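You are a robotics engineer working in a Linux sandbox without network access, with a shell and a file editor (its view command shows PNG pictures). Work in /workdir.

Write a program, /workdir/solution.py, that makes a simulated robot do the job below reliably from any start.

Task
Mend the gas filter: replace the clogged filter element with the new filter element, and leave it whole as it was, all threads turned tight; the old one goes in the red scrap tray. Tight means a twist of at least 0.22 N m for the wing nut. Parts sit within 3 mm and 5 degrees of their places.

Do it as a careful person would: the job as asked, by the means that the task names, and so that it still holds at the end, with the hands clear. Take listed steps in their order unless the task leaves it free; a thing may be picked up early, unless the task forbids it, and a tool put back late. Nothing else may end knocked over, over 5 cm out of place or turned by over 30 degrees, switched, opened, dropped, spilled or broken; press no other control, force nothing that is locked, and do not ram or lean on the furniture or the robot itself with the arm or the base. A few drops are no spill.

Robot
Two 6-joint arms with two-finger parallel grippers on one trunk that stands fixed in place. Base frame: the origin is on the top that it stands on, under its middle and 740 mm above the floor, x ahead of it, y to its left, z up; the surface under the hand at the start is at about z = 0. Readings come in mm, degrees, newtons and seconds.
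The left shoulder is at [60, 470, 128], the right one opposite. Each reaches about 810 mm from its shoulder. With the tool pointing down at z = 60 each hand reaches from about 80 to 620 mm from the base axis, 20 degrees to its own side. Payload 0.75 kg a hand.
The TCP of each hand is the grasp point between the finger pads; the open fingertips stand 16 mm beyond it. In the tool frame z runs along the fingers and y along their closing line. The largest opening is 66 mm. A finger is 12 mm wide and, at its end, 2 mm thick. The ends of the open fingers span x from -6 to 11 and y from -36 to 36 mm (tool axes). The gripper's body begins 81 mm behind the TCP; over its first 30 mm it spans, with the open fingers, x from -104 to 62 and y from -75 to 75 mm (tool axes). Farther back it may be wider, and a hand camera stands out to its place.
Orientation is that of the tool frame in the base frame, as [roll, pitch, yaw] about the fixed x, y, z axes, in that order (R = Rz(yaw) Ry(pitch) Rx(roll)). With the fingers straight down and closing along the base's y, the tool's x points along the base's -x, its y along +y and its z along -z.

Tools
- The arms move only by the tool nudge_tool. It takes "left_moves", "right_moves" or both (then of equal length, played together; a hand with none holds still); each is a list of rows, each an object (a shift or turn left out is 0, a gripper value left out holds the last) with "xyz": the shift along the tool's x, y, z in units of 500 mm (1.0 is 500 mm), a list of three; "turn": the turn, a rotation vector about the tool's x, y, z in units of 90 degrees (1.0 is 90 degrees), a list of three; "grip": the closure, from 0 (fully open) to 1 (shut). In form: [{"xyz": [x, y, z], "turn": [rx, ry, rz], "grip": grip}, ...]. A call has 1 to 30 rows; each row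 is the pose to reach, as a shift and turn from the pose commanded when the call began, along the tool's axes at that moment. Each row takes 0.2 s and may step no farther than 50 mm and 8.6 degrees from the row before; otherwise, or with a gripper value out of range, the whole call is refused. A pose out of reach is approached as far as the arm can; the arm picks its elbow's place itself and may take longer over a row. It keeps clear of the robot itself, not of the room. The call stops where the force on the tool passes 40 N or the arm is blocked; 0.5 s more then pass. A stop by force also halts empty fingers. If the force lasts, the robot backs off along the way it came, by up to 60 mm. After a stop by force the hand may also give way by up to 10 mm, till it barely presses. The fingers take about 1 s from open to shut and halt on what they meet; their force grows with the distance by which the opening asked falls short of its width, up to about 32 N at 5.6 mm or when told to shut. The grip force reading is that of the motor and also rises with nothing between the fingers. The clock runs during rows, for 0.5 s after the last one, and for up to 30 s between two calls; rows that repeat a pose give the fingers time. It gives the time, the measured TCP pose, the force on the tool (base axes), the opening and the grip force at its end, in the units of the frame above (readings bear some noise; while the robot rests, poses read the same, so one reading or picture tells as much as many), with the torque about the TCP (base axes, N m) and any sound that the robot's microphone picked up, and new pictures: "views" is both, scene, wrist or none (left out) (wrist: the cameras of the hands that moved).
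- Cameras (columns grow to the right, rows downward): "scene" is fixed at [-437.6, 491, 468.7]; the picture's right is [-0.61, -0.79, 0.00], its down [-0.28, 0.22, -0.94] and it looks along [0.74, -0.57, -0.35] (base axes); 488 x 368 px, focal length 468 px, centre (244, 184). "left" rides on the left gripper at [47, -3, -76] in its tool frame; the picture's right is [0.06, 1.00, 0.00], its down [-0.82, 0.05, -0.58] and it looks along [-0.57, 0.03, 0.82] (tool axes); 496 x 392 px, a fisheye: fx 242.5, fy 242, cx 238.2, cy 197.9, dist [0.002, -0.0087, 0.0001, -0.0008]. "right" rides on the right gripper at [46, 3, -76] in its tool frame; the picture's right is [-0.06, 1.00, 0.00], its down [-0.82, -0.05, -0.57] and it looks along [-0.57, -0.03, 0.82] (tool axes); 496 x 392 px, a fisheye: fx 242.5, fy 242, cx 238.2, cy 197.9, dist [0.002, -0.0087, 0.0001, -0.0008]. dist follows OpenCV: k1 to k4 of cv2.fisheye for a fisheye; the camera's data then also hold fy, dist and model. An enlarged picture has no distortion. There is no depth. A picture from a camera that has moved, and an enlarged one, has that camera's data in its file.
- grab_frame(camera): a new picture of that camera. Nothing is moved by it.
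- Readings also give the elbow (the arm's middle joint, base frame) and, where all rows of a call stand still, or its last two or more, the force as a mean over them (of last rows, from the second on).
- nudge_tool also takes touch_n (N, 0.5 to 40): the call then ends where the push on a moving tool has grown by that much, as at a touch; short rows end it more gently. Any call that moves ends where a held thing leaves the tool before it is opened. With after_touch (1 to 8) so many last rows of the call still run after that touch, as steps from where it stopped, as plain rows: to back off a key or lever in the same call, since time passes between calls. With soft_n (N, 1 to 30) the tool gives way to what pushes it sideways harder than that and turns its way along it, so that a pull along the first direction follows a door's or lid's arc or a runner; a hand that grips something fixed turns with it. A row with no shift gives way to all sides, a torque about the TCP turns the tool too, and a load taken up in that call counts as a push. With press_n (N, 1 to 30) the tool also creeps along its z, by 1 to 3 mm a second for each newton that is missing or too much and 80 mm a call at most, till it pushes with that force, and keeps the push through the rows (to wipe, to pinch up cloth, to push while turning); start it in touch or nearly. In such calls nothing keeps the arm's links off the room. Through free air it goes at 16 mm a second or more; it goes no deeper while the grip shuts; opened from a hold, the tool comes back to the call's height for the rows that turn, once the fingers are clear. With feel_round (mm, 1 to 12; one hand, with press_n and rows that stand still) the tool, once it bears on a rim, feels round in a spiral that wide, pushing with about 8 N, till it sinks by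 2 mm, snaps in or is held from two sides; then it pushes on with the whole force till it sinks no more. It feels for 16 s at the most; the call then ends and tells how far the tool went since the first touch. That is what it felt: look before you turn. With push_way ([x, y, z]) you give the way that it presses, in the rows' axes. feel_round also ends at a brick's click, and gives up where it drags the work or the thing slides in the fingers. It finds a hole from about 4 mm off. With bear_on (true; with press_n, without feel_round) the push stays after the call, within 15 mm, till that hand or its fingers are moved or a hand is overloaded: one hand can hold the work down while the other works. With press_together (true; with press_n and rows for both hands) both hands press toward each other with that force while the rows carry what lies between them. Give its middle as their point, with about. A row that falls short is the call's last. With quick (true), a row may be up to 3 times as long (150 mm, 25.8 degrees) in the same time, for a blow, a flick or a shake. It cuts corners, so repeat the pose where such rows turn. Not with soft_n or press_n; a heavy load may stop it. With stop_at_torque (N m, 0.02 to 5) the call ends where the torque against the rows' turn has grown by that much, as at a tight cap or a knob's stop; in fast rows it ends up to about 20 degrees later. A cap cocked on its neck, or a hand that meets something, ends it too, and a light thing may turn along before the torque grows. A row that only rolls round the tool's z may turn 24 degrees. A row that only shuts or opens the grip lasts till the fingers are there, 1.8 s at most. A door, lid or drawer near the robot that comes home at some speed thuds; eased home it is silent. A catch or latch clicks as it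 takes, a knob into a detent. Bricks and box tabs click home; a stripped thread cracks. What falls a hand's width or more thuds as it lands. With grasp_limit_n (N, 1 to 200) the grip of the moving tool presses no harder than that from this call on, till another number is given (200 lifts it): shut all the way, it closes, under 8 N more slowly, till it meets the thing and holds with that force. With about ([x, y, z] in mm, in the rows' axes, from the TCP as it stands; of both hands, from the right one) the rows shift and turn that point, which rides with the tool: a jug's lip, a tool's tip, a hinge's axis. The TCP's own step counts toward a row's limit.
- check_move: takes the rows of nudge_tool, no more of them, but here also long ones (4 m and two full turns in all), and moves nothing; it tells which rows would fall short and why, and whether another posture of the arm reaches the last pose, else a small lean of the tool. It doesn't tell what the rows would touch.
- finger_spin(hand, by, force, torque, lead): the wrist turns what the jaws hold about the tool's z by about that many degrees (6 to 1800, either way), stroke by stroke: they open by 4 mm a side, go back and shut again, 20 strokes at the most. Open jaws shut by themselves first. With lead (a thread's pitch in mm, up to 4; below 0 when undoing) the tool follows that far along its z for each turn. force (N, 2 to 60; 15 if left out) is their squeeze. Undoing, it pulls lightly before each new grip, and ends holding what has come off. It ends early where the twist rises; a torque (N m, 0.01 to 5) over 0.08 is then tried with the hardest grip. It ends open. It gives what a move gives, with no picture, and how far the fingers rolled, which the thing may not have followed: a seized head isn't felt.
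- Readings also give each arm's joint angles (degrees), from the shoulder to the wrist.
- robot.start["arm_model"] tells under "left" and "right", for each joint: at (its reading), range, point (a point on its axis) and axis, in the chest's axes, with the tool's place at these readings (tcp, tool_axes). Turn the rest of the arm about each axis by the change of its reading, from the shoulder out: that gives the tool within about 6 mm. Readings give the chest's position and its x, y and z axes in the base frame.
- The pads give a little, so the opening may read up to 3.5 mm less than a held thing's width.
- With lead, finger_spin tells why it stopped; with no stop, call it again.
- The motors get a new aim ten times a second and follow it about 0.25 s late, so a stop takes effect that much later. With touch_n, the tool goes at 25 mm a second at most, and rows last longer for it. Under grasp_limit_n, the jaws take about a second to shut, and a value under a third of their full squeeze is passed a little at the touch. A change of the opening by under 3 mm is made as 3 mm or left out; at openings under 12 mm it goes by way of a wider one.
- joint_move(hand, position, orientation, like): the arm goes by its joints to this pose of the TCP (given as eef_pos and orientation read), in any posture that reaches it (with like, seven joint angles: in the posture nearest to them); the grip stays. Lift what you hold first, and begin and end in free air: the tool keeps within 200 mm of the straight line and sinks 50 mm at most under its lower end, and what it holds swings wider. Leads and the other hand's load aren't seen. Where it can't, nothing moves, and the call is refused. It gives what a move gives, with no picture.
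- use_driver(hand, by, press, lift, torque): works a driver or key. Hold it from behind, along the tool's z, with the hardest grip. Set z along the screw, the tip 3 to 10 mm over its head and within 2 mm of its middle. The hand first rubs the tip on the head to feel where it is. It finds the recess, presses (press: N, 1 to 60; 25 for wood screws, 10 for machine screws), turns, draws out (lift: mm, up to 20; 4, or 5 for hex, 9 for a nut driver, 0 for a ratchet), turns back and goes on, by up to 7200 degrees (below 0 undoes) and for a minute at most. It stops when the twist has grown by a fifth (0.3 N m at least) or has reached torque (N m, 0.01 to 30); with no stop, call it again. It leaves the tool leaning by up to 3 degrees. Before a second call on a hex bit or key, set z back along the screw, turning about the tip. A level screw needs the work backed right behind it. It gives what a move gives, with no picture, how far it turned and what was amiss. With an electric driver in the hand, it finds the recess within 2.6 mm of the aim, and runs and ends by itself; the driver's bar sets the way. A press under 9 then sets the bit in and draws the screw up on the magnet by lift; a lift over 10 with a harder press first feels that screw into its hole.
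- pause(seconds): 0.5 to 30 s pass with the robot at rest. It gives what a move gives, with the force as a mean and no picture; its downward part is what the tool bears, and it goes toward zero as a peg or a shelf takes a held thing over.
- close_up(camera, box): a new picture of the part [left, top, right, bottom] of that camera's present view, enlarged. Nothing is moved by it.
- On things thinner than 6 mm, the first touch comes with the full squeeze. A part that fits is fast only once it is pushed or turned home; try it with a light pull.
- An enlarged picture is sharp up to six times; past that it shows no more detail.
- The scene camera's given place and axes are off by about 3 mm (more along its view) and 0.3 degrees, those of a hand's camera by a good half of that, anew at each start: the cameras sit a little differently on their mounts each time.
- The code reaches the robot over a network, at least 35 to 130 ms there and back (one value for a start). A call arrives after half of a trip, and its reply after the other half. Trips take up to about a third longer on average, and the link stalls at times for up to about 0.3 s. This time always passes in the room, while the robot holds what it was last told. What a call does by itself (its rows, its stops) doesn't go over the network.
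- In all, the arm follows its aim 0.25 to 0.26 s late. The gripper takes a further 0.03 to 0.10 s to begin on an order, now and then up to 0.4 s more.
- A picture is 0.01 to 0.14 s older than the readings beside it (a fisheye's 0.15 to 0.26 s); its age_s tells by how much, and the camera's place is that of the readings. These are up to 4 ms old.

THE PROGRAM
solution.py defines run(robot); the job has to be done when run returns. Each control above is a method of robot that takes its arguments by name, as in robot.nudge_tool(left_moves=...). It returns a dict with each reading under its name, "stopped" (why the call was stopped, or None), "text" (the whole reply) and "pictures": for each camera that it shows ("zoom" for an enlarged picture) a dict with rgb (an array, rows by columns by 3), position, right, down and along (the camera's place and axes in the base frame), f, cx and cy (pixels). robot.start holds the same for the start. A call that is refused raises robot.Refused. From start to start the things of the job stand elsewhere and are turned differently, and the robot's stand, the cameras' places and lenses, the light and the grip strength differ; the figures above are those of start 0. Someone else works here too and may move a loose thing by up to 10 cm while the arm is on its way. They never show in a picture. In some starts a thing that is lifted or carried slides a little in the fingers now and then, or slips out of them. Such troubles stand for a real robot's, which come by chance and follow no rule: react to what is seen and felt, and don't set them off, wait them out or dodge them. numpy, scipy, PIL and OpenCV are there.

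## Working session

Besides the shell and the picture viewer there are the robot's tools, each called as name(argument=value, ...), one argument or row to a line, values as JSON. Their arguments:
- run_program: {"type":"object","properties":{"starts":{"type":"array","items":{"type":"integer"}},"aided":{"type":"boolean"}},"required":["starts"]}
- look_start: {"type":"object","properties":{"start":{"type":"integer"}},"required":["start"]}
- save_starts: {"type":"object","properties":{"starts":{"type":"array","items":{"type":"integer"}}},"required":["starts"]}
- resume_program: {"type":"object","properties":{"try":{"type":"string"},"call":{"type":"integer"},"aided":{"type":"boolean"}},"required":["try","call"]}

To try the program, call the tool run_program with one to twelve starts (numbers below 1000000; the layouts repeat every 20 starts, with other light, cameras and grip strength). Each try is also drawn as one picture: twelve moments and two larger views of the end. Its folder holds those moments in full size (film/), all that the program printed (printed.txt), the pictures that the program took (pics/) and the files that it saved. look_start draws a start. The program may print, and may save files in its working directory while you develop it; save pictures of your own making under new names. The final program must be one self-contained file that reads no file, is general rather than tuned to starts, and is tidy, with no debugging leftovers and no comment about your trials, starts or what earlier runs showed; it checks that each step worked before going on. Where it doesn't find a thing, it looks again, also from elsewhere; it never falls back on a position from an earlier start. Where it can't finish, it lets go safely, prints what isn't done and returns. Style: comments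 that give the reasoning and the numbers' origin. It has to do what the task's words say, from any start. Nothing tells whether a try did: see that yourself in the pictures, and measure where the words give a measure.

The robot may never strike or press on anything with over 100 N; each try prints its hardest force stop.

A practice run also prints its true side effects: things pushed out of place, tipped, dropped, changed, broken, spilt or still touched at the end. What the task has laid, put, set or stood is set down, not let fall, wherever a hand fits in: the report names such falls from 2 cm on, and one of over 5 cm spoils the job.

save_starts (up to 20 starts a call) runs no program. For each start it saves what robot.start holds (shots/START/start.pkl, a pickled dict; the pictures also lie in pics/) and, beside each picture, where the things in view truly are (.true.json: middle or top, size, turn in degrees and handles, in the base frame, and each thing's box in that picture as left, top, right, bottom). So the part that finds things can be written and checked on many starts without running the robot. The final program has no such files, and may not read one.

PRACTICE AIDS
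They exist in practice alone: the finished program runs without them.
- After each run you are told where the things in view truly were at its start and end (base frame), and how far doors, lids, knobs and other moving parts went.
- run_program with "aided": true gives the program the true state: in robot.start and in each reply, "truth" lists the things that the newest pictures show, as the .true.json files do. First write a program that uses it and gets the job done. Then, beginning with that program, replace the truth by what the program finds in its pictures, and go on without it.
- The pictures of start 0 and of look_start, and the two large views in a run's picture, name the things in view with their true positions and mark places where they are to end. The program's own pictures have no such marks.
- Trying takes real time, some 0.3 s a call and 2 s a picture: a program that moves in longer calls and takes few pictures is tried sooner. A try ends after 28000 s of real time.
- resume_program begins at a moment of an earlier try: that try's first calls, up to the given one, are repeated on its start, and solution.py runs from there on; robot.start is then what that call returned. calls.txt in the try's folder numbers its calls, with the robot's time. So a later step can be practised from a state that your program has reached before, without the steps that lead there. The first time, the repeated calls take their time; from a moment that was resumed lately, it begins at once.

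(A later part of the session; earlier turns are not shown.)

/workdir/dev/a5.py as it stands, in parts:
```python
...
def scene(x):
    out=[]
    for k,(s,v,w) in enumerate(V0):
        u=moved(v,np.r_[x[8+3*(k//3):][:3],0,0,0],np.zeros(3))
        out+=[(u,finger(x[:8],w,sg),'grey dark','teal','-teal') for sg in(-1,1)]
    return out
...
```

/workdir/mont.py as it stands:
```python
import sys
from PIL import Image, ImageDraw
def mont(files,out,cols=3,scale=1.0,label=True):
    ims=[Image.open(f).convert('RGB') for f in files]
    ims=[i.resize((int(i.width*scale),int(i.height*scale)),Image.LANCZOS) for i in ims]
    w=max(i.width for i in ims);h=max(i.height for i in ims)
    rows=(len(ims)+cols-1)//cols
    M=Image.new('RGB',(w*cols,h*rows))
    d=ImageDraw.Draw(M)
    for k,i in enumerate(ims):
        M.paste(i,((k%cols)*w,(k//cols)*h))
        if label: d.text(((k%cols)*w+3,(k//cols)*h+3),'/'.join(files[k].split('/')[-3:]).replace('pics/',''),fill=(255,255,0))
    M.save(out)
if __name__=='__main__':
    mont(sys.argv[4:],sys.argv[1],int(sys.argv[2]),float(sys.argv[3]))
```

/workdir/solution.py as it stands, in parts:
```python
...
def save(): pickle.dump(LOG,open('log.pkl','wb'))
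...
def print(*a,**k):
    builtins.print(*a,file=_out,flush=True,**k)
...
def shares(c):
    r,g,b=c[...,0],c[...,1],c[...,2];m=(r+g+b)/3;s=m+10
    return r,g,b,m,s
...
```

View /tmp/a.png

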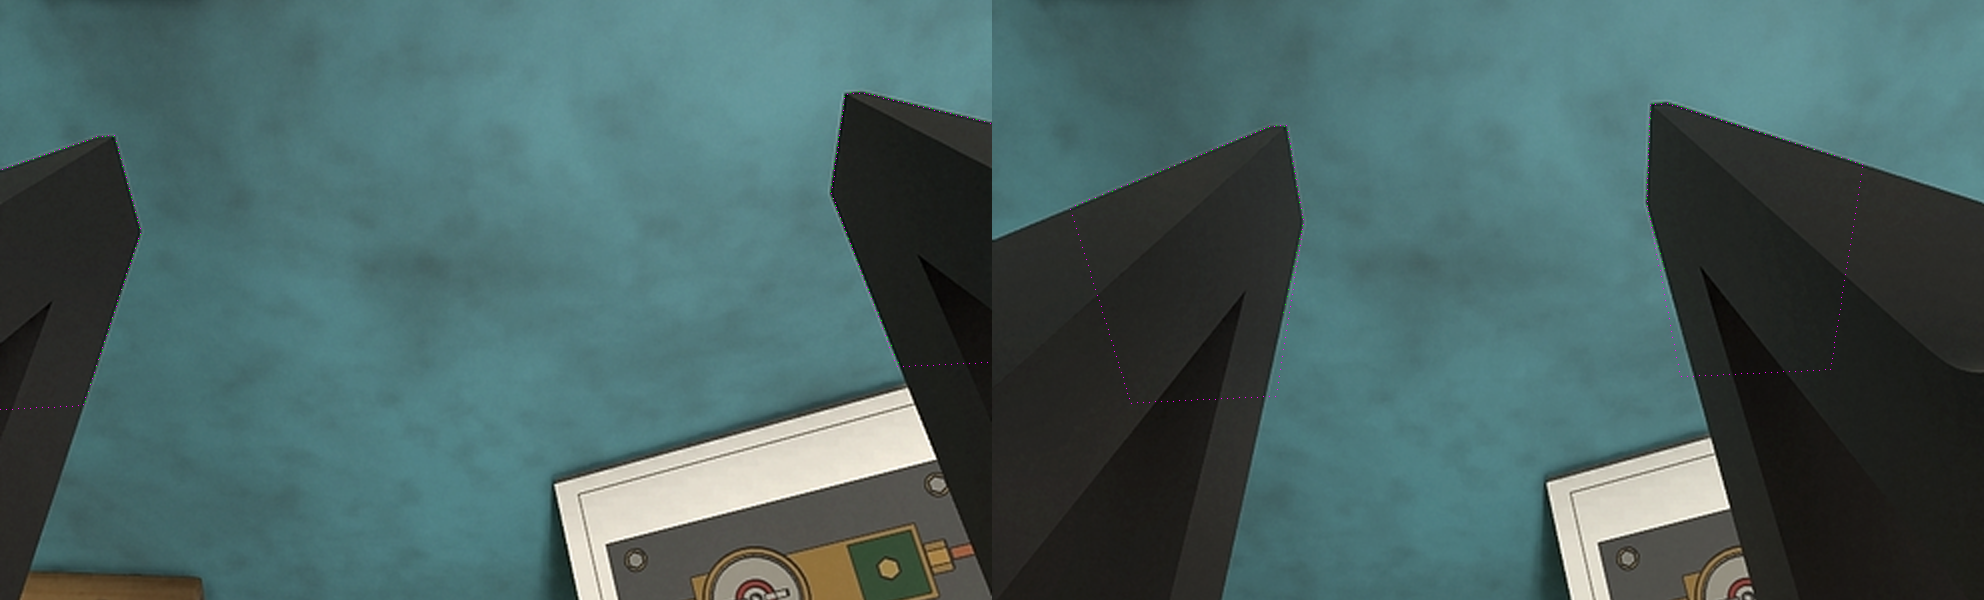

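```bash
cd /workdir; mkdir -p src; cat > src/10_geometry.py <<'EOF'
import copy

import cv2
import numpy as np
from scipy import ndimage
from scipy.spatial.transform import Rotation

# ---------------------------------------------------------------- geometry
# Lengths are in mm and angles in degrees throughout.

DOWN = np.diag([-1.0, 1.0, -1.0])   # tool axes with the fingers straight down, closing along y
UP = np.array([0.0, 0.0, 1.0])


def rotation(vector):
    return Rotation.from_rotvec(np.radians(vector)).as_matrix()


def rotvec(matrix):
    return np.degrees(Rotation.from_matrix(matrix).as_rotvec())


def about_z(angle):
    return rotation([0, 0, angle])


def wrap(angle, period=360):
    return (angle + period / 2) % period - period / 2


def ramp(x, zero, one):
    return np.clip((x - zero) / (one - zero), 0, 1)


def at_height(point, z):
    return np.array([point[0], point[1], z], float)


def ring(r, z, x=0, y=0, n=48):
    a = np.arange(n) * 2 * np.pi / n
    return np.c_[x + r * np.cos(a), y + r * np.sin(a), np.full(n, float(z))]


def cylinder(r, z0, z1, x=0, y=0, n=48):
    return np.r_[ring(r, z0, x, y, n), ring(r, z1, x, y, n)]


def box(x0, x1, y0, y1, z0, z1):
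    return np.array([[x, y, z] for x in (x0, x1) for y in (y0, y1) for z in (z0, z1)], float)


def rounded_box(x0, x1, y0, y1, z0, z1, r):
    ball = np.concatenate([ring(r * np.cos(a), r * np.sin(a), n=8) for a in np.radians([-80, -40, 0, 40, 80])])
    return (box(x0 + r, x1 - r, y0 + r, y1 - r, z0 + r, z1 - r)[:, None] + ball).reshape(-1, 3)


EOF
cat > src/20_vision.py <<'EOF'
# ---------------------------------------------------------------- pictures

TABLE_RGB = np.array([80.0, 120.0, 122.0])   # each picture is scaled till the teal top reads this

# Linear colour mixes that fall across an edge; being linear, blur does not shift their steepest point.
CUES = {'teal': (-1, .5, .5), 'yellow': (.5, .5, -1), 'green': (-.5, 1, -.5), 'red': (1, -.5, -.5),
        'light': (1 / 3, 1 / 3, 1 / 3)}
CUES.update({'-' + name: tuple(-x for x in mix) for name, mix in list(CUES.items())})


def colour(names, rgb):
    """How well (0 to 1) pixels match one of the named colours. Hues are shares of the brightness,
    so that shade does not change them; 'yellow' also takes in brass and wood."""
    r, g, b = rgb[..., 0], rgb[..., 1], rgb[..., 2]
    mean = (r + g + b) / 3
    s = mean + 10
    tests = {
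        'teal': lambda: ramp((np.minimum(g, b) - r) / s, .10, .22) * ramp(np.abs(g - b) / s, .25, .15),
        'yellow': lambda: (ramp((np.minimum(r, g) - b) / s, .15, .32) * ramp((r - g) / s, -.1, 0)
                           * ramp((r - g) / s, .65, .5)),
        'green': lambda: ramp((g - np.maximum(r, b)) / s, .08, .2),
        'red': lambda: ramp((r - g) / s, .35, .6) * ramp((g - b) / s, .35, .2),
        'grey': lambda: ramp((rgb.max(-1) - rgb.min(-1)) / s, .25, .12) * ramp(mean, 38, 55),
        'dark': lambda: ramp(mean, 60, 40),
        'any': lambda: np.ones_like(mean),
    }
    return np.max([1 - tests[n[1:]]() if n[0] == '-' else tests[n]() for n in names.split()], axis=0)


class View:
    """A picture, balanced on the table's colour, and the pose of its camera."""

    def __init__(self, picture, gain=(1, 1, 1)):
        self.pos = np.array(picture['position'], float)
        u, _, vt = np.linalg.svd(np.c_[picture['right'], picture['down'], picture['along']])
        self.axes = u @ vt
        self.f = np.array([picture['f'], picture.get('fy', picture['f'])])
        self.centre = np.array([picture['cx'], picture['cy']]) - 0.5   # pixel middles lie on whole numbers here
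        self.dist = picture['dist'] if picture.get('model') == 'fisheye' else None
        rgb = picture['rgb'].astype(np.float32)
        few = rgb[::3, ::3]
        table = colour('teal', few) > 0.5
        self.gain = TABLE_RGB / np.median(few[table], axis=0) if table.mean() > 0.05 else np.array(gain)
        self.rgb = (rgb * self.gain).astype(np.float32)
        self.size = np.array(rgb.shape[1::-1])

    def moved(self, change, pivot):
        """The same picture with its camera shifted by change[:3] and turned by change[3:] about pivot."""
        other, turn = copy.copy(self), rotation(change[3:6])
        other.pos, other.axes = pivot + change[:3] + turn @ (self.pos - pivot), turn @ self.axes
        return other

    def _bend(self, angle):
        return 1 + sum(k * angle ** (2 * i + 2) for i, k in enumerate(self.dist))

    def project(self, points):
        d = (np.atleast_2d(points) - self.pos) @ self.axes
        if self.dist is None:
            return self.centre + self.f * d[:, :2] / np.maximum(d[:, 2:], 1e-3)
        r = np.hypot(d[:, 0], d[:, 1]) + 1e-9
        angle = np.minimum(np.arctan2(r, d[:, 2]), 1.5)
        return self.centre + self.f * d[:, :2] * (angle * self._bend(angle) / r)[:, None]

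    def rays(self, pixels):
        x = (np.atleast_2d(pixels) - self.centre) / self.f
        if self.dist is None:
            d = np.c_[x, np.ones(len(x))]
        else:
            angle = bent = np.linalg.norm(x, axis=1) + 1e-9
            for _ in range(5):
                angle = bent / self._bend(angle)
            d = np.c_[x * (np.sin(angle) / bent)[:, None], np.cos(angle)]
        return (d / np.linalg.norm(d, axis=1)[:, None]) @ self.axes.T

    def on_plane(self, pixels, z):
        d = self.rays(pixels)
        return self.pos + d * ((z - self.pos[2]) / np.minimum(d[:, 2], -1e-3))[:, None]

    def shows(self, pixels, margin=3):
        inside = ((pixels >= margin) & (pixels <= self.size - 1 - margin)).all(-1)
        if self.dist is not None:   # the fisheye's circle ends at about 1 rad from its axis
            inside &= np.linalg.norm((pixels - self.centre) / self.f, axis=-1) < 0.98
        return inside

    def sample(self, pixels):
        flat = pixels.reshape(-1, 2).astype(np.float32)
        padded = np.r_[flat, np.zeros((-len(flat) % 1000, 2), np.float32)].reshape(-1, 1000, 2)
        rgb = cv2.remap(self.rgb, padded, None, cv2.INTER_LINEAR)
        return rgb.reshape(-1, 3)[:len(flat)].reshape(pixels.shape[:-1] + (3,))

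    def match(self, names, points):
        """How well the picture shows that colour at each of these points in space (0 outside it)."""
        pixels = self.project(points.reshape(-1, 3))
        return (colour(names, self.sample(pixels)) * self.shows(pixels)).reshape(points.shape[:-1])

    def blobs(self, mask, least=12):
        """The pixels (column, row) of each connected patch of the mask, the largest first."""
        labels, _ = ndimage.label(mask)
        found = [np.argwhere(labels[where] == k + 1)[:, ::-1] + [where[1].start, where[0].start]
                 for k, where in enumerate(ndimage.find_objects(labels))]
        return sorted((b for b in found if len(b) >= least), key=len, reverse=True)


class Edges:
    """Where a picture shows the outline of a convex solid, searched within `reach` pixels of where it
    is expected. An edge counts only with the right colours on both sides, which rules out hidden stretches."""

    def __init__(self, view, solid, inside, outside, cue, reach):
        self.a, self.b, self.share = self._outline(view, solid)
        points = self.points(solid)
        pixels = view.project(points)
        along = view.project(points + (solid[self.b] - solid[self.a]) * 1e-3) - pixels
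        along /= np.linalg.norm(along, axis=1)[:, None] + 1e-12
        self.normal, self.pixels, self.weight = np.c_[along[:, 1], -along[:, 0]], pixels, np.zeros(len(pixels))
        seen = view.shows(pixels)
        self.expected = int(seen.sum())
        if not self.expected:
            self._keep(seen)
            return
        steps = np.arange(-2 * (reach + 4), 2 * (reach + 4) + 1) / 2   # half-pixel steps, outward
        profile = np.mean([view.sample((pixels + along * k)[:, None] + self.normal[:, None] * steps[:, None])
                           for k in (-1, 0, 1)], axis=0)
        value = profile @ np.array(CUES[cue])
        fall = value[:, 6:-10] - value[:, 10:-6] + 0.5 * (value[:, 7:-9] - value[:, 9:-7])
        gate = (ndimage.uniform_filter1d(colour(inside, profile), 3, axis=1)[:, 3:-13]
                * ndimage.uniform_filter1d(colour(outside, profile), 3, axis=1)[:, 13:-3])
        steps = steps[8:-8]
        score = fall * gate * (1 - 0.3 * (steps / reach) ** 2)
        row, k, last = np.arange(len(pixels)), score.argmax(1), len(steps) - 1
        for _ in range(3):   # the gate may pull the best score off the steepest point: climb to it
            near = np.clip(k[:, None] + [-1, 0, 1], 0, last)
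            k = near[row, fall[row[:, None], near].argmax(1)]
        good = seen & (k > 0) & (k < last) & (score.max(1) > 8)   # 8: above the cameras' grain
        k = np.clip(k, 1, last - 1)
        left, top, right = fall[row, k - 1], fall[row, k], fall[row, k + 1]
        offset = steps[k] + 0.25 * np.clip((left - right) / np.minimum(left - 2 * top + right, -1e-6), -1, 1)
        self.pixels, self.weight = pixels + self.normal * offset[:, None], np.minimum(score.max(1) / 20, 1)
        self._keep(good)

    @staticmethod
    def _outline(view, solid):
        """Points 4 pixels apart round the silhouette, each as two corners and a share of the way between."""
        d = solid - view.pos
        ahead = d.mean(0) / np.linalg.norm(d.mean(0))
        right = np.cross(view.axes[:, 1], ahead)
        right /= np.linalg.norm(right)
        flat = np.c_[d @ right, d @ np.cross(ahead, right)] / np.maximum(d @ ahead, 1)[:, None]
        a = cv2.convexHull((flat * 1000).astype(np.float32), returnPoints=False)[:, 0]
        b = np.roll(a, -1)
        length = np.clip(np.linalg.norm(view.project(solid[b]) - view.project(solid[a]), axis=1), 1e-6, 1500)
        start = np.r_[0, np.cumsum(length)]
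        place = np.arange(2, start[-1], 4)
        k = np.searchsorted(start, place, side='right') - 1
        return a[k], b[k], ((place - start[k]) / length[k])[:, None]

    def _keep(self, which):
        for name in ('a', 'b', 'share', 'pixels', 'normal', 'weight'):
            setattr(self, name, getattr(self, name)[which])

    def points(self, solid):
        return solid[self.a] * (1 - self.share) + solid[self.b] * self.share

    def misses(self, view, solid):
        return ((view.project(self.points(solid)) - self.pixels) * self.normal).sum(1)


class Fit:
    """Fits the numbers x so that model outlines lie on a picture's edges, from coarse to fine.
    scene(x) lists (view, solid, colour inside, colour outside, cue); x is held to its start within sigma."""

    def __init__(self, scene, start, sigma, reaches):
        start, prior = np.array(start, float), np.diag(1 / np.array(sigma, float) ** 2)
        x = start.copy()
        for reach in reaches:
            edges = [Edges(*part, reach) for part in scene(x)]
            weight = np.concatenate([e.weight for e in edges])

            def misses(y):
                return np.concatenate([e.misses(*part[:2]) for e, part in zip(edges, scene(y))])

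            for round_ in range(4):
                miss = misses(x)
                if round_ % 2 == 0:
                    slope = np.stack([(misses(x + 0.01 * unit) - miss) / 0.01 for unit in np.eye(len(x))], 1)
                width = max(0.6, 0.6 * reach / (round_ + 1))   # edges much farther off are something else's
                w = weight / (1 + (miss / width) ** 2) ** 2 / max(width, 1) ** 2
                self.information = slope.T @ (slope * w[:, None]) + prior
                x -= np.linalg.solve(self.information, slope.T @ (w * miss) + prior @ (x - start))
        self.x, self.edges, self.parts = x, edges, scene(x)
        self.hits = np.array([(np.abs(e.misses(*part[:2])) < 1.2).sum() for e, part in zip(edges, self.parts)])
        self.shares = self.hits / np.maximum([e.expected for e in edges], 1)
        self.spread = np.sqrt(np.diag(np.linalg.inv(self.information)))


def placed(view, shape, origin, axes=np.eye(3)):
    """The parts of a shape, put at that pose, as Fit takes them."""
    return [(view, solid @ axes.T + origin, *colours) for solid, *colours in shape]


EOF
cat > src/30_shapes.py <<'EOF'
# ---------------------------------------------------------------- the things
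# Each shape lists convex solids with the colours inside and outside their outline and the cue of that edge.
# Sizes are measured from enlarged pictures, to about 0.2 mm.

# The fixed valve: origin on the table under the stud, y toward the green coil.
VALVE = [(box(-50, 50, -75, 125, 0, 4.4), 'grey dark', 'teal', '-teal'),                        # plate
         (cylinder(6.3, 79.9, 85.1, 0, 72.3, n=6), 'yellow', 'green', 'red'),                   # coil's nut
         (cylinder(28.8, 45, 60.5), 'yellow', 'grey dark teal', 'yellow'),                      # cup
         (box(-19.5, 19.5, -30.7, 97.5, 20.8, 45.8), 'yellow', 'grey dark teal', 'yellow'),     # body
         (rounded_box(-16.9, 16.9, 55.6, 89.2, 46, 79.5, 3.4), 'green', 'grey dark', 'green')]  # coil
VALVE += [(cylinder(6.35, 4.4, 6.2, x, y, n=24), 'yellow', 'grey dark', 'yellow')               # bolts' washers
          for x in (-37.1, 37.1) for y in (-60.05, 110.4)]

TIP = 16     # the fingertips stand this far beyond the TCP
PAD_X = 3.5  # and their middle lies this far along the tool's x


def finger_shape(opening, length=22):
    """The wedge-shaped ends of both fingers, in the tool frame: 10 mm wide and 1.6 thick at the tip."""
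    return [(np.array([[PAD_X + side * (5 + 0.185 * up), sign * (opening / 2 + outer * (1.6 + 0.474 * up)), TIP - up]
                       for up in (0, length) for side in (-1, 1) for outer in (0, 1)]), 'grey dark', 'teal', '-teal')
            for sign in (-1, 1)]


EOF
cat > src/40_hand.py <<'EOF'
# ---------------------------------------------------------------- one arm

class Trouble(Exception):
    """A step did not work."""


class Chain:
    """The six turning joints of an arm, from robot.start['arm_model']."""
    USED = [0, 1, 3, 4, 5, 6]   # the third of the seven readings is a joint that this arm lacks

    def __init__(self, start, side):
        model, chest = start['arm_model'][side], np.array(start['chest position'])
        self.zero, self.limits = np.array(model['at'])[self.USED], np.array(model['range'])[self.USED]
        self.points, self.axes = np.array(model['point'])[self.USED] + chest, np.array(model['axis'])[self.USED]
        self.axes /= np.linalg.norm(self.axes, axis=1)[:, None]
        u, _, vt = np.linalg.svd(np.array(model['tool_axes']).T)
        self.tcp, self.tool = np.array(model['tcp']) + chest, u @ vt

    def forward(self, q):
        """The TCP, the tool's axes, and their change per degree of each joint."""
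        turn, shift, axes, points = np.eye(3), np.zeros(3), [], []
        for axis, point, joint in zip(self.axes, self.points, rotation(self.axes * (q - self.zero)[:, None])):
            axes.append(turn @ axis)
            points.append(turn @ point + shift)
            turn, shift = turn @ joint, shift + turn @ (point - joint @ point)
        tcp = turn @ self.tcp + shift
        return tcp, turn @ self.tool, np.r_[np.radians(np.cross(axes, tcp - np.array(points))).T, np.array(axes).T]

    def inverse(self, tcp, axes, q):
        """The joints for that pose, from q on; None where it is out of reach."""
        q = np.array(q, float)
        for _ in range(60):
            p, turn, jacobian = self.forward(q)
            miss = np.r_[tcp - p, rotvec(axes @ turn.T)]
            if np.abs(miss).max() < 1e-3:
                return q
            step = np.linalg.solve(jacobian.T @ jacobian + 1e-4 * np.eye(6), jacobian.T @ miss)
            q += step * min(1, 20 / np.abs(step).max())
        return None


class Hand:
    """Moves one hand to true poses. The readings are off by up to 12 degrees and 15 mm, but mostly by fixed
    offsets of the joints, which are learnt from the hand camera's pictures of the valve (see `learn`)."""

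    # What is learnt, and how large it may be: six joint offsets, a shift of the arm, one of the tool,
    # and the sag of shoulder and elbow with the reach.
    ERROR_SIZE = np.array([4, 2, 2, 6, 5, 5, 20, 20, 8, 0.7, 0.7, 0.7, 0.4, 0.4])
    PLAY = np.array([0.05, 0.04, 0.04, 0.06, 0.06, 0.2])   # what is left over, degrees a joint

    def __init__(self, robot, side):
        self.robot, self.side, self.chain = robot, side, Chain(robot.start, side)
        self.errors, self.play, self.sightings = np.zeros(len(self.ERROR_SIZE)), np.zeros(6), []
        # Friction leaves each joint behind its command by up to `band`; `slack` is by how much just now.
        self.band, self.slack = np.array([0.15, 0.6, 0.27, 0.18, 0.13, 0.1]), np.zeros(6)
        self.note(robot.start)
        first = View(robot.start['pictures'][side])
        self.gain, self.lens = first.gain, first
        self.mount_read = self.read_axes.T @ (first.pos - self.read_pos)
        self.mount, self.mount_axes = self.mount_read.copy(), self.read_axes.T @ first.axes

    # ---- readings

    def note(self, reply):
        key = self.side + '_'
        self.read_pos = np.array(reply[key + 'eef_pos'], float)
        self.read_axes = Rotation.from_euler('xyz', reply[key + 'orientation'], degrees=True).as_matrix()
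        self.force, self.torque = np.array(reply[key + 'wrist_force']), np.array(reply[key + 'ft_torque'])
        self.opening, self.reply = reply[key + 'gripper_width'], reply
        self.q = np.array(reply[key + 'joint angles'])[Chain.USED]
        self._sharpen()
        return reply

    def _sharpen(self):
        """The joints read to 0.1 degree, nearly 1 mm at the hand; the pose reads finer, so take them from it."""
        q = self.chain.inverse(self.read_pos, self.read_axes, self.q)
        if q is not None and np.abs(q - self.q).max() < 2:
            self.q = q
        self.pos, self.axes, _ = self.true_pose(self.q + self.play)

    def true_pose(self, q):
        """The true TCP and axes at these joint readings, and their change with each learnt error."""
        e, (p, _, _) = self.errors, self.chain.forward(q)
        reach = np.hypot(*(p - self.chain.points[0])[:2]) / 400 - 1
        p, axes, jacobian = self.chain.forward(q + e[:6] + np.r_[0, e[12:] * reach, 0, 0, 0])
        slope = np.c_[jacobian, np.eye(6, 3), np.eye(6, 3) @ axes, jacobian[:, 1:3] * reach]
        return p + e[6:9] + axes @ e[9:12], axes, slope

    def joints_for(self, pos, axes, near=None):
        """The joint readings at which the hand truly has that pose; None where it is out of reach."""
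        e, near = self.errors, self.q if near is None else near
        q = self.chain.inverse(pos - e[6:9] - axes @ e[9:12], axes, near + e[:6])
        if q is None:
            return None
        reach = np.hypot(*(self.chain.forward(q - e[:6])[0] - self.chain.points[0])[:2]) / 400 - 1
        return q - e[:6] - np.r_[0, e[12:] * reach, 0, 0, 0] - self.play

    def learn(self, pos, axes, information):
        """Takes in a sighting of the hand's true pose and fits the errors to all sightings so far."""
        self.sightings.append((self.q.copy(), pos, axes, np.linalg.inv(information)))
        for _ in range(4 if len(self.sightings) < 6 else 2):
            normal, pull = np.diag(1 / self.ERROR_SIZE ** 2), -self.errors / self.ERROR_SIZE ** 2
            for q, seen_pos, seen_axes, blur in self.sightings:
                p, turn, slope = self.true_pose(q)
                miss = np.r_[seen_pos - p, rotvec(seen_axes @ turn.T)]
                loose = slope[:, :6] * self.PLAY ** 2
                weight = np.linalg.inv(blur + loose @ slope[:, :6].T)
                trust = 1 / (1 + miss @ weight @ miss / 30) if len(self.sightings) > 3 else 1
                normal, pull = normal + trust * slope.T @ weight @ slope, pull + trust * slope.T @ weight @ miss
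            self.errors = self.errors + np.linalg.solve(normal, pull)
        self.play = loose.T @ weight @ miss   # what the newest sighting still differs by holds for here and now
        self._sharpen()

    # ---- pictures

    def view_from(self, view, pos, axes):
        view = copy.copy(view)
        view.pos, view.axes = pos + axes @ self.mount, axes @ self.mount_axes
        return view

    def here(self, view):
        return self.view_from(view, self.pos, self.axes)

    def look(self, points=None, margin=10):
        """A picture of the hand's camera, placed at its true pose; with points, enlarged to show these."""
        if points is None:
            reply = self.robot.grab_frame(camera=self.side)
        else:
            pixels = self.here(self.lens).project(points)
            low = np.clip(pixels.min(0) - margin, 0, self.lens.size - 40)
            high = np.clip(pixels.max(0) + margin, low + 40, self.lens.size)
            reply = self.robot.close_up(camera=self.side, box=[int(v) for v in (*low, *high)])
        view = View(next(iter(reply['pictures'].values())), self.gain)
        self.gain = view.gain
        self.read_axes = view.axes @ self.mount_axes.T
        self.read_pos = view.pos - self.read_axes @ self.mount_read
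        self._sharpen()
        return self.here(view)

    def rest(self, seconds=0.5):
        self.note(self.robot.pause(seconds=seconds))

    # ---- moves

    def nudge(self, rows, **options):
        return self.note(self.robot.nudge_tool(**{self.side + '_moves': rows}, **options))

    def row(self, pos, axes):
        """The row that leads from the pose read now to another pose in the readings' frame."""
        return {'xyz': list(self.read_axes.T @ (pos - self.read_pos) / 500),
                'turn': list(rotvec(self.read_axes.T @ axes) / 90)}

    def step(self, pos, axes, pace=25, **options):
        """One straight move, `pace` mm a row at most. Each joint is told to go farther by its slack."""
        start = self.q.copy()
        goal = self.joints_for(pos, axes)
        near = self.joints_for(0.9 * pos + 0.1 * self.pos, rotation(0.1 * rotvec(self.axes @ axes.T)) @ axes, goal)
        if goal is None or near is None:
            raise Trouble('a place is out of reach')
        change = goal - start
        way = np.sign(np.where(np.abs(change) > 2, goal - near, change))
        wanted = ramp(np.abs(change), 0.03, 0.12)   # smaller changes drown in the motors' jitter
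        command = change + wanted * (way * self.band - self.slack)
        end = self.row(*self.chain.forward(start + command)[:2])
        shift, turn = np.array(end['xyz']), np.array(end['turn'])
        n = int(np.clip(np.ceil(max(np.linalg.norm(shift) * 500 / pace, np.linalg.norm(turn) * 90 / 7)), 1, 30))
        self.play = self.play * (0.8 if np.abs(change).max() < 3 else 0)
        reply = self.nudge([{'xyz': list(shift * k / n), 'turn': list(turn * k / n)} for k in range(1, n + 1)],
                           **options)
        went = self.q - start
        slack = self.slack + command - went
        if reply['stopped']:
            self.slack = np.zeros(6)
            return reply['stopped']
        turned_back = (np.abs(change) > 0.3) & (np.abs(change).max() < 8) & (way * self.slack < -0.5 * self.band)
        self.band += 0.2 * turned_back * (np.clip((slack - self.slack) * way / 2, 0.05, 1.2) - self.band)
        ran = (went * way > 0.25) | (np.abs(change) > 2)
        self.slack = np.where(ran, way * self.band, np.clip(slack, -self.band, self.band))
        return None

    def go(self, pos, axes, within=3.0, z_within=None, tries=10, pace=25):
        """Through free air to a pose. Each move lands about 1 mm off at random, so it is repeated till it is good."""
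        for _ in range(tries):
            miss = pos - self.pos
            if (np.hypot(*miss[:2]) < within and abs(miss[2]) < (z_within or max(within, 1.2))
                    and np.linalg.norm(rotvec(axes @ self.axes.T)) < max(0.8, within / 2)):
                return
            stopped = self.step(pos, axes, pace)
            if stopped:
                raise Trouble('the hand met something on its way: ' + stopped)

    def set_opening(self, width, **options):
        return self.nudge([{'grip': float(np.clip(1 - width / 66, 0, 1))}], **options)


EOF
cat > src/50_job.py <<'EOF'
# ---------------------------------------------------------------- the job

def upright(yaw):
    return about_z(yaw) @ DOWN


class Job:
    def __init__(self, robot):
        self.robot = robot
        self.hand, self.other = Hand(robot, 'right'), Hand(robot, 'left')
        self.stud = self.valve_axes = None
        self.views = []

    def on_valve(self, points):
        return np.asarray(points, float) @ self.valve_axes.T + self.stud

    def guess_valve(self, view):
        """The valve's stud and turn from one picture, roughly: round each green patch, try the plate's
        outline at every turn. It should be teal outside, not teal inside and brass beside the coil."""
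        def rim(out):
            return np.array([[x, y, 4] for x in (-50 - out, 50 + out) for y in np.linspace(-70, 120, 10)]
                            + [[x, y, 4] for x in np.linspace(-45, 45, 5) for y in (-75 - out, 125 + out)])
        brass = np.array([[x, y, 46] for x in (-10, 0, 10) for y in (36, 42, 48)])
        offsets = np.array([[x, y, 0] for x in range(-20, 21, 8) for y in range(-20, 21, 8)])
        guesses = []
        for blob in view.blobs(colour('green', view.rgb) > 0.5, least=40)[:4]:
            coil = at_height(view.on_plane(blob.mean(0), 70)[0], 0)
            for yaw in range(0, 360, 5):
                axes = about_z(yaw)
                studs = coil - axes @ [0, 72, 0] + offsets
                score = sum(weight * view.match(name, studs[:, None] + points @ axes.T).mean(1) for weight, name, points
                            in ((1, 'teal', rim(7)), (1, 'grey', rim(-7)), (0.5, 'yellow', brass)))
                guesses.append((score.max(), studs[score.argmax()], yaw))
        return max(guesses, key=lambda g: g[0])[1:] if guesses else None

    def find_valve(self):
        """Finds the valve in a first picture, and anchors all later places to it."""
        hand = self.hand
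        view = hand.look()
        guess = self.guess_valve(view)
        if guess is None:
            return False
        stud, yaw = guess
        # The hand's tilt is unknown so far: try several, turning the camera about the valve.
        fits = [Fit(lambda x: placed(view.moved(x, stud), VALVE, stud, about_z(yaw)), [0, 0, 0, *tilt, 0],
                    [40, 40, 40, 12, 12, 12], (12, 8, 5, 3, 2))
                for tilt in ((0, 0), (7, 0), (-7, 0), (0, 7), (0, -7))]
        fit = max(fits, key=lambda f: f.hits.sum())
        log('find_valve', stud, yaw, fit.x, fit.hits, fit.shares)
        if fit.shares[0] < 0.6 or fit.hits[1:].sum() < 25:
            return False
        # Of the hand's pose, the picture corrects tilt and height; place and heading stay as read.
        turn = rotation(fit.x[3:])
        pos, axes = stud + fit.x[:3] + turn @ (hand.pos - stud), turn @ hand.axes
        back = about_z(-rotvec(turn)[2])
        self.stud, self.valve_axes = at_height(hand.pos + back @ (stud - pos), 0), back @ about_z(yaw)
        hand.learn(at_height(hand.pos, pos[2]), back @ axes, np.diag(1 / np.array([4, 4, 4, 1, 1, 1]) ** 2.0))
        return True

    def sight_valve(self, reaches=(8, 4, 3, 2), sigma=(3, 1.5)):
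        """Measures the hand's pose against the valve and learns from it. Returns the picture, or None."""
        hand = self.hand
        hand.rest()   # a picture is 0.2 s older than its readings
        view = hand.look(self.on_valve(np.r_[VALVE[0][0], [[0, 0, 110]]]))
        pivot = hand.pos
        fit = Fit(lambda x: placed(view.moved(x, pivot), VALVE, self.stud, self.valve_axes), np.zeros(6),
                  np.repeat(sigma, 3), reaches)
        log('sight', fit.x, fit.hits, fit.spread, fit=fit)
        if fit.hits[0] < 50 or fit.hits.sum() < 90:
            return None
        hand.learn(pivot + fit.x[:3], rotation(fit.x[3:]) @ hand.axes, fit.information)
        return hand.here(view)

    def measure_fingers(self):
        """The camera sits up to 4 mm off its given place on the hand; the fingertips show where it is."""
        hand = self.hand
        hand.set_opening(24)
        hand.rest()
        shape = finger_shape(hand.opening, 14)
        view = hand.look(np.concatenate([solid for solid, *_ in shape]) @ hand.axes.T + hand.pos, margin=18)
        view = hand.view_from(view, np.zeros(3), np.eye(3))
        fit = Fit(lambda x: placed(view.moved(np.r_[x, 0, 0, 0], np.zeros(3)), shape, np.zeros(3)), np.zeros(3),
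                  [3, 3, 3], (40, 25, 12, 6, 3))
        log('fingers', fit.x, fit.hits, fit.spread, fit=fit)
        hand.set_opening(66)
        if fit.hits.min() < 30 or fit.spread.max() > 0.5:
            return False
        hand.mount = hand.mount + fit.x
        return True

    def prepare(self):
        hand, other = self.hand, self.other
        if other.pos[1] < 400:
            other.go(np.array([270, 440, max(other.pos[2], 300)]), DOWN, within=20)
        hand.go(np.array([190, -150, 290.]), DOWN, within=10)
        hand.rest()
        self.measure_fingers()
        if not self.find_valve():
            raise Trouble('the valve was not found')
        for k, (offset, yaw) in enumerate([((0, 20, 230), 0), ((-10, -60, 190), 50), ((0, 0, 160), 100), ((0, 0, 160), 0)]):
            hand.go(self.stud + offset, upright(yaw), within=6)
            self.sight_valve((40, 25, 12, 6, 3, 2) if k < 2 else (20, 10, 5, 3, 2), (10, 4))
            log('errors', hand.errors)


EOF
cat > dev/hook.py <<'EOF'

import os, pickle, time
from PIL import Image
np.set_printoptions(precision=2, suppress=True, linewidth=220)
_out = open('dbg.txt', 'a') if '_start' in os.path.basename(os.getcwd()) else None
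_state = {'n': 0, 'calls': 0, 'job': None, 'truth': None}
def draw_fit(fit, scale=1):
    v0 = fit.parts[0][0]
    im = cv2.resize(np.clip(v0.rgb, 0, 255).astype(np.uint8), None, fx=scale, fy=scale, interpolation=cv2.INTER_CUBIC)
    for (v, V, *_), e in zip(fit.parts, fit.edges):
        if v.rgb is not v0.rgb: continue
        a, b, t = Edges._outline(v, V)
        for pts, col in ((v.project(V[a] * (1 - t) + V[b] * t), (255, 0, 255)), (e.pixels, (0, 255, 0))):
            for p in pts:
                if np.abs(p).max() < 2000: cv2.circle(im, tuple(int(x) for x in np.round((p + .5) * scale - .5)), 0 if scale < 2 else 1, col, -1)
    return im
def log(*a, fit=None, data=None):
    tag = ''
    if _out and fit is not None:
        os.makedirs('fits', exist_ok=True); _state['n'] += 1
        tag = 'fits/%03d_%s.jpg' % (_state['n'], str(a[0]).split()[0]); Image.fromarray(draw_fit(fit)).save(tag, quality=92)
    if _out and data is not None:
        os.makedirs('data', exist_ok=True); _state['n'] += 1
        t = 'data/%03d_%s.pkl' % (_state['n'], str(a[0]).split()[0]); pickle.dump(data, open(t, 'wb')); tag += ' ' + t
    print('[%d]' % _state['calls'], *[round(float(x), 2) if isinstance(x, (float, np.floating)) else x for x in a], tag, file=_out, flush=True)
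class Spy:
    def __init__(s, robot): s._r = robot; s.start = robot.start; s.Refused = robot.Refused; s.truth = {}; s._take(robot.start)
    def _take(s, r):
        for t in r.get('truth') or []: s.truth[t['name']] = t
    def __getattr__(s, n):
        f = getattr(s._r, n)
        def g(**k):
            r = f(**k); _state['calls'] += 1; s._take(r)
            extra = [l for l in r.get('text', '').split('\n') if not l.startswith(('clock', 'left_', 'right_', 'chest', 'right joints', 'left joints')) and 'f, cx and cy' not in l and l.strip()]
            if r.get('stopped') or (extra and n not in ('grab_frame', 'close_up')): log('  >>', n, r.get('stopped'), extra)
            return r
        return g
def show(h, tag=''):
    log(tag, 'pos', h.pos, 'rot', rotvec(h.axes @ DOWN.T), 'F', h.force, 'T', h.torque, 'w', h.opening, h.reply.get('right_gripper_force'), 'q6', h.q[5], 't', h.reply['clock'])
def side(robot, P, half=25, names=()):
    v = View(robot.start['pictures']['scene']); u = v.project(P)[0]
    r = robot.close_up(camera='scene', box=[int(u[0] - half * 1.33), int(u[1] - half), int(u[0] + half * 1.33), int(u[1] + half)])
    for t in r.get('truth') or []:
        if any(n in t['name'] for n in names): log('   truth', t['name'], t.get('centre'), 'yaw', t['yaw'], 'tilt', t.get('tilt'), t.get('foot_top_z'))
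EOF
cat > dev/e4.py <<'EOF'
def run(robot):
    robot=Spy(robot)
    job=Job(robot);job.prepare();h=job.hand
    c=np.array(robot.truth['filter bowl']['centre'])
    log('stud',job.stud,c,rotvec(job.valve_axes))
    yaw=rotvec(job.valve_axes)[2]+90
    R=upright(yaw)
    h.go(job.stud+[0,0,150],R,within=1);job.sight_valve()
    h.set_opening(30)
    h.go(job.stud+[0,0,142],R,within=1);job.sight_valve()
    h.look(job.stud+cylinder(22,100,122))
    h.go(job.stud+[0,0,104+TIP],R,within=0.8,pace=8);job.sight_valve();show(h,'at nut')
    h.look(job.stud+cylinder(22,100,122));side(robot,c+[0,0,35],names=['nut'])
    h.set_opening(0);show(h,'shut')
    h.look(job.stud+cylinder(22,100,122));side(robot,c+[0,0,35],names=['nut'])
    for by in(-180,-360,-720):
        h.note(robot.finger_spin(hand='right',by=by,force=30,lead=-1.0));show(h,'spun')
        h.look(job.stud+cylinder(22,100,122));side(robot,c+[0,0,35],names=['nut'])
EOF
cat > build.sh <<'EOF'
cd /workdir; cat src/*.py dev/hook.py $1 > solution.py; python3 -m py_compile solution.py
EOF
sh build.sh dev/e4.py
```

```text
(no output)
```

run_program(
  starts=[0],
  aided=true,
)

```text
start 0: the program ran to its end; ended at 220 s after 48 calls; force stops 0; side effects: none; picture: runs/007_start0/film.png
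truly, at the start (base frame, mm): new filter element middle [367.0, -25.0, 16.0], turned 37.0 degrees; filter bowl middle [270.0, -60.0, 77.0], turned -90.0 degrees; red fibre washer middle [270.0, -60.0, 101.0], turned -90.0 degrees; wing nut middle [270.0, -60.0, 112.0], turned -90.0 degrees; scrap top [159.0, 147.0, 4.0], turned -82.0 degrees; red scrap tray middle [159.0, 147.0, 15.0], turned -82.0 degrees; washer stand middle [330.0, -300.0, 13.0], turned -90.0 degrees; leaflet middle [546.0, 30.0, 133.0], turned -78.0 degrees
truly, at the end (base frame, mm): new filter element middle [367.0, -25.0, 16.0], turned 37.0 degrees; filter bowl middle [270.0, -60.0, 77.0], turned -90.0 degrees; red fibre washer middle [270.0, -60.0, 102.0], turned -90.0 degrees; wing nut middle [270.0, -60.0, 115.0], turned -171.0 degrees; scrap top [159.0, 147.0, 4.0], turned -82.0 degrees; red scrap tray middle [159.0, 147.0, 15.0], turned -82.0 degrees; washer stand middle [330.0, -300.0, 13.0], turned -90.0 degrees; leaflet middle [546.0, 30.0, 133.0], turned -78.0 degrees
```

```bash
cd /workdir; R=$(ls -d runs/* | tail -1); cat $R/dbg.txt; python3 mont.py /tmp/a.png 4 0.9 $(ls $R/pics/*zoom.png | tail -12)
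```

```text
[6] fingers [ 1.67 -1.08  2.58] [46 12] [0.09 0.03 0.22] fits/001_fingers.jpg
[8] find_valve [270.72 -53.19   0.  ] 0 [ 0.49  5.24 -2.65  0.37  0.18 -1.48] [62  7  5 20  5  0  0  0  0] [0.71 1.   0.15 0.36 0.19 0.   0.   0.   0.  ] 
[11] sight [-2.75  2.49  1.5  -0.1   0.21 -0.06] [271  22  10  21  33  17  18  12   8] [0.26 0.29 0.13 0.07 0.07 0.03] fits/002_sight.jpg
[11] errors [ 0.8  -0.16  0.35  0.46 -0.24  0.96  5.17 -0.96 -1.2  -0.01 -0.    0.01 -0.   -0.01] 
[14] sight [ 1.84 -1.18 -0.51  0.05 -0.07  0.09] [194  18  34  12   5  24   0  13   4] [0.27 0.43 0.25 0.13 0.08 0.04] fits/003_sight.jpg
[14] errors [ 2.09 -0.43  1.    0.44 -0.65  2.21 15.59 -4.72 -0.11  0.24 -0.15  0.   -0.01  0.01] 
[17] sight [ 1.52  0.3  -0.02 -0.03 -0.09  0.07] [289  15  38  46  18  28   9  29   9] [0.13 0.24 0.12 0.08 0.05 0.03] fits/004_sight.jpg
[17] errors [ 1.53 -0.44  0.7   0.4  -0.33  1.62 12.03 -2.03 -1.79  0.84 -0.6   0.02  0.02 -0.04] 
[20] sight [-0.33  0.83  0.05  0.04 -0.01  0.03] [234  28   4  19  27  18  17  11   0] [0.16 0.23 0.11 0.07 0.06 0.03] fits/005_sight.jpg
[20] errors [ 1.58 -0.46  0.41  0.4  -0.03  1.67 12.63 -1.99 -3.41  1.13 -0.36  0.03  0.06 -0.1 ] 
[20] stud [269.42 -56.59   0.  ] [270. -60.  77.] [0.   0.   1.48] 
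[23] sight [ 0.3  -0.04 -0.13 -0.01 -0.06  0.04] [295   9  38  45  17  29  10  29   8] [0.13 0.22 0.12 0.08 0.05 0.03] fits/006_sight.jpg
[28] sight [-0.15 -0.11 -0.18 -0.01  0.    0.03] [224   6  39  46  17  30  10  28   8] [0.13 0.21 0.12 0.08 0.06 0.03] fits/007_sight.jpg
[34] sight [-0.09  0.26 -0.13 -0.07 -0.02  0.06] [219   0  37  38  13  31   9  29   8] [0.11 0.16 0.11 0.07 0.06 0.03] fits/008_sight.jpg
[34] at nut pos [270.29 -56.35 118.81] rot [-0.17  0.13 91.89] F [-3.5 -7.5 -1.1] T [ 0.25 -0.02 -0.04] w 29.9 0.1 q6 -28.82 t 39.9 
[36]    truth wing nut [270.0, -60.0, 112.0] yaw -90.0 tilt 0 [103.0, 122.0] 
[37] shut pos [269.78 -56.76 119.18] rot [-0.31  0.1  91.91] F [-2.6 -5.4  1.9] T [ 0.18 -0.02 -0.03] w 13.9 32.2 q6 -28.72 t 41.2 
[39]    truth wing nut [270.0, -60.0, 112.0] yaw -90.0 tilt 0 [103.0, 122.0] 
[40]   >> finger_spin the arm has no room for the strokes ['fingers rolled: -163.0', 'strokes: 5', 'stopped: the arm has no room for the strokes'] 
[40] spun pos [269.66 -55.99 121.75] rot [  -0.77   -1.22 -121.47] F [1.6 2.  0.7] T [-0.09  0.27 -0.03] w 13.6 31.9 q6 -175.3 t 83.4 
[42]    truth wing nut [270.0, -60.0, 113.0] yaw 55.0 tilt 0 [103.0, 122.0] 
[43]   >> finger_spin None ['fingers rolled: -340.0', 'strokes: 3'] 
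[43] spun pos [270.58 -55.08 119.15] rot [   0.05   -1.74 -144.37] F [0.6 3.2 1.4] T [-0.23  0.05  0.01] w 66.0 0.1 q6 -152.09 t 152.6 
[45]    truth wing nut [270.0, -60.0, 114.0] yaw 11.0 tilt 0 [104.0, 123.0] 
[46]   >> finger_spin None ['fingers rolled: -540.0', 'strokes: 4'] 
[46] spun pos [270.05 -56.61 117.35] rot [  -0.41   -2.18 -145.96] F [-0.9 -3.1 -1.2] T [ 0.21 -0.02  0.02] w 65.3 0.0 q6 -150.54 t 219.4 
[48]    truth wing nut [270.0, -60.0, 115.0] yaw -171.0 tilt 0 [106.0, 125.0] 
```

View /tmp/a.png

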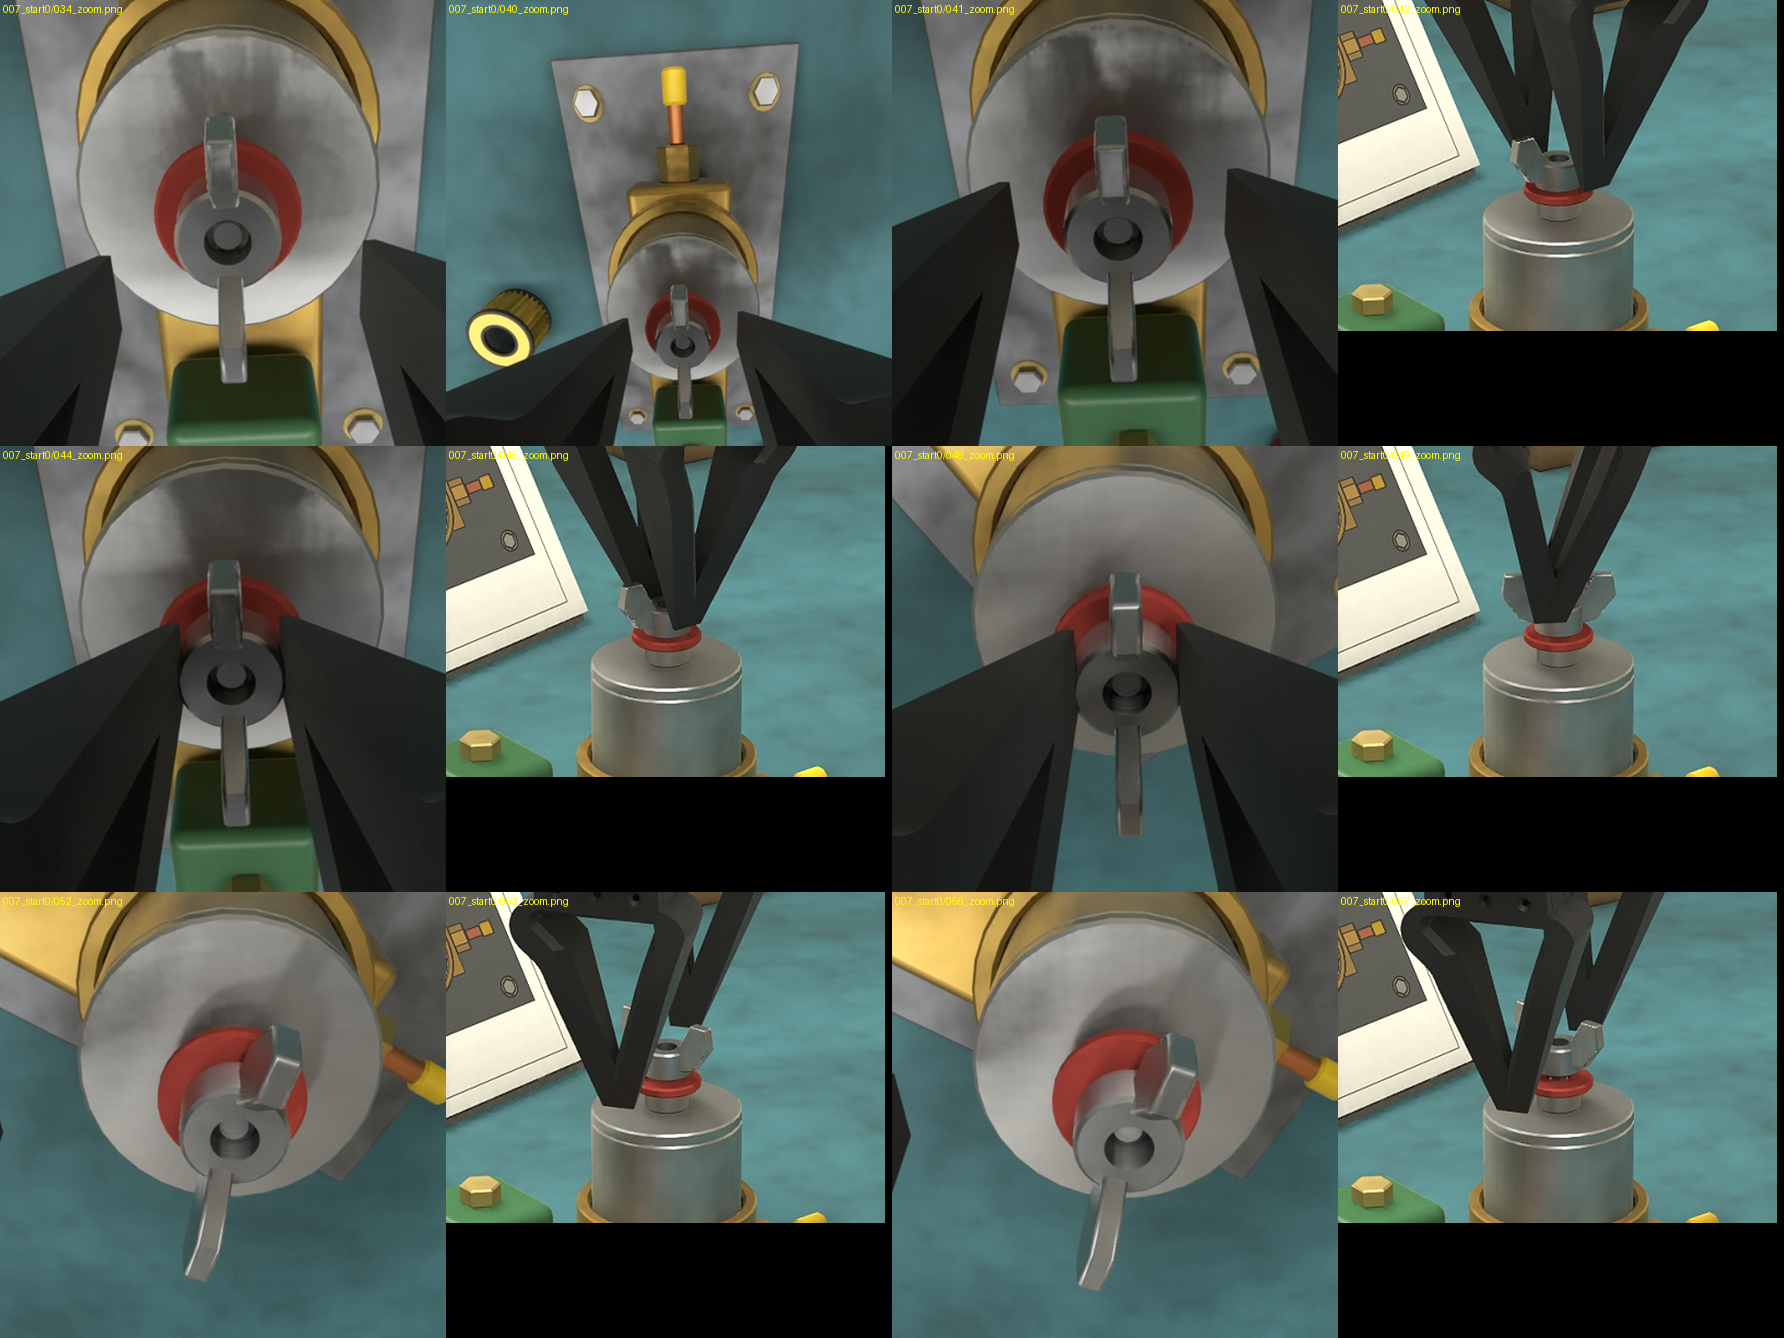

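```bash
cd /workdir; python3 - <<'EOF'
s=open('src/40_hand.py').read()
s=s.replace('''    def set_opening(''','''    def relax(self):
        """Takes the slack out of the commands. Else the joints creep on, the shoulder by up to 5 mm at the hand."""
        self.nudge([self.row(*self.chain.forward(self.q - self.slack)[:2])])
        self.slack = np.zeros(6)

    def roll(self, angle, pace=22.5, **options):
        """Turns the wrist alone, clockwise seen from above."""
        n = int(np.ceil(abs(angle) / pace))
        self.play = self.play * 0.8
        return self.nudge([{'turn': [0, 0, angle * k / n / 90]} for k in range(1, n + 1)], **options)['stopped']

    def set_opening(''')
open('src/40_hand.py','w').write(s)
EOF
cat > dev/e4.py <<'EOF'
def run(robot):
    robot=Spy(robot)
    job=Job(robot);job.prepare();h=job.hand
    c=np.array(robot.truth['filter bowl']['centre'])
    yaw=rotvec(job.valve_axes)[2]-90
    R=upright(yaw)
    def at(z,R): return job.stud+[0,0,z+TIP]-R@[1.5,0,0]
    h.go(at(140,R),R,within=1);job.sight_valve()
    h.set_opening(50)
    for k in range(24):
        z=104.5+0.5*k
        h.go(at(z,R),R,within=1.2,pace=8);h.relax();show(h,'ready %d'%k)
        h.set_opening(0);show(h,'  shut')
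        h.roll(-180);show(h,'  rolled')
        if k%3==0 or k>8:
            h.look(job.stud+cylinder(22,100,122));side(robot,c+[0,0,35],names=['nut'])
        if k>=6:
            z0=h.pos[2];h.step(h.pos+[0,0,6],h.axes);show(h,'  pulled')
            if h.pos[2]>z0+4.5:break
            h.step(at_height(h.pos,z0),h.axes);h.relax();show(h,'  back')
        h.set_opening(50);show(h,'  open')
        h.roll(180)
    h.go(h.pos+[0,0,20],h.axes);h.look(job.stud+cylinder(25,100,150));side(robot,c+[0,0,35],names=['nut'])
    h.look()
EOF
sh build.sh dev/e4.py
```

```text
(no output)
```

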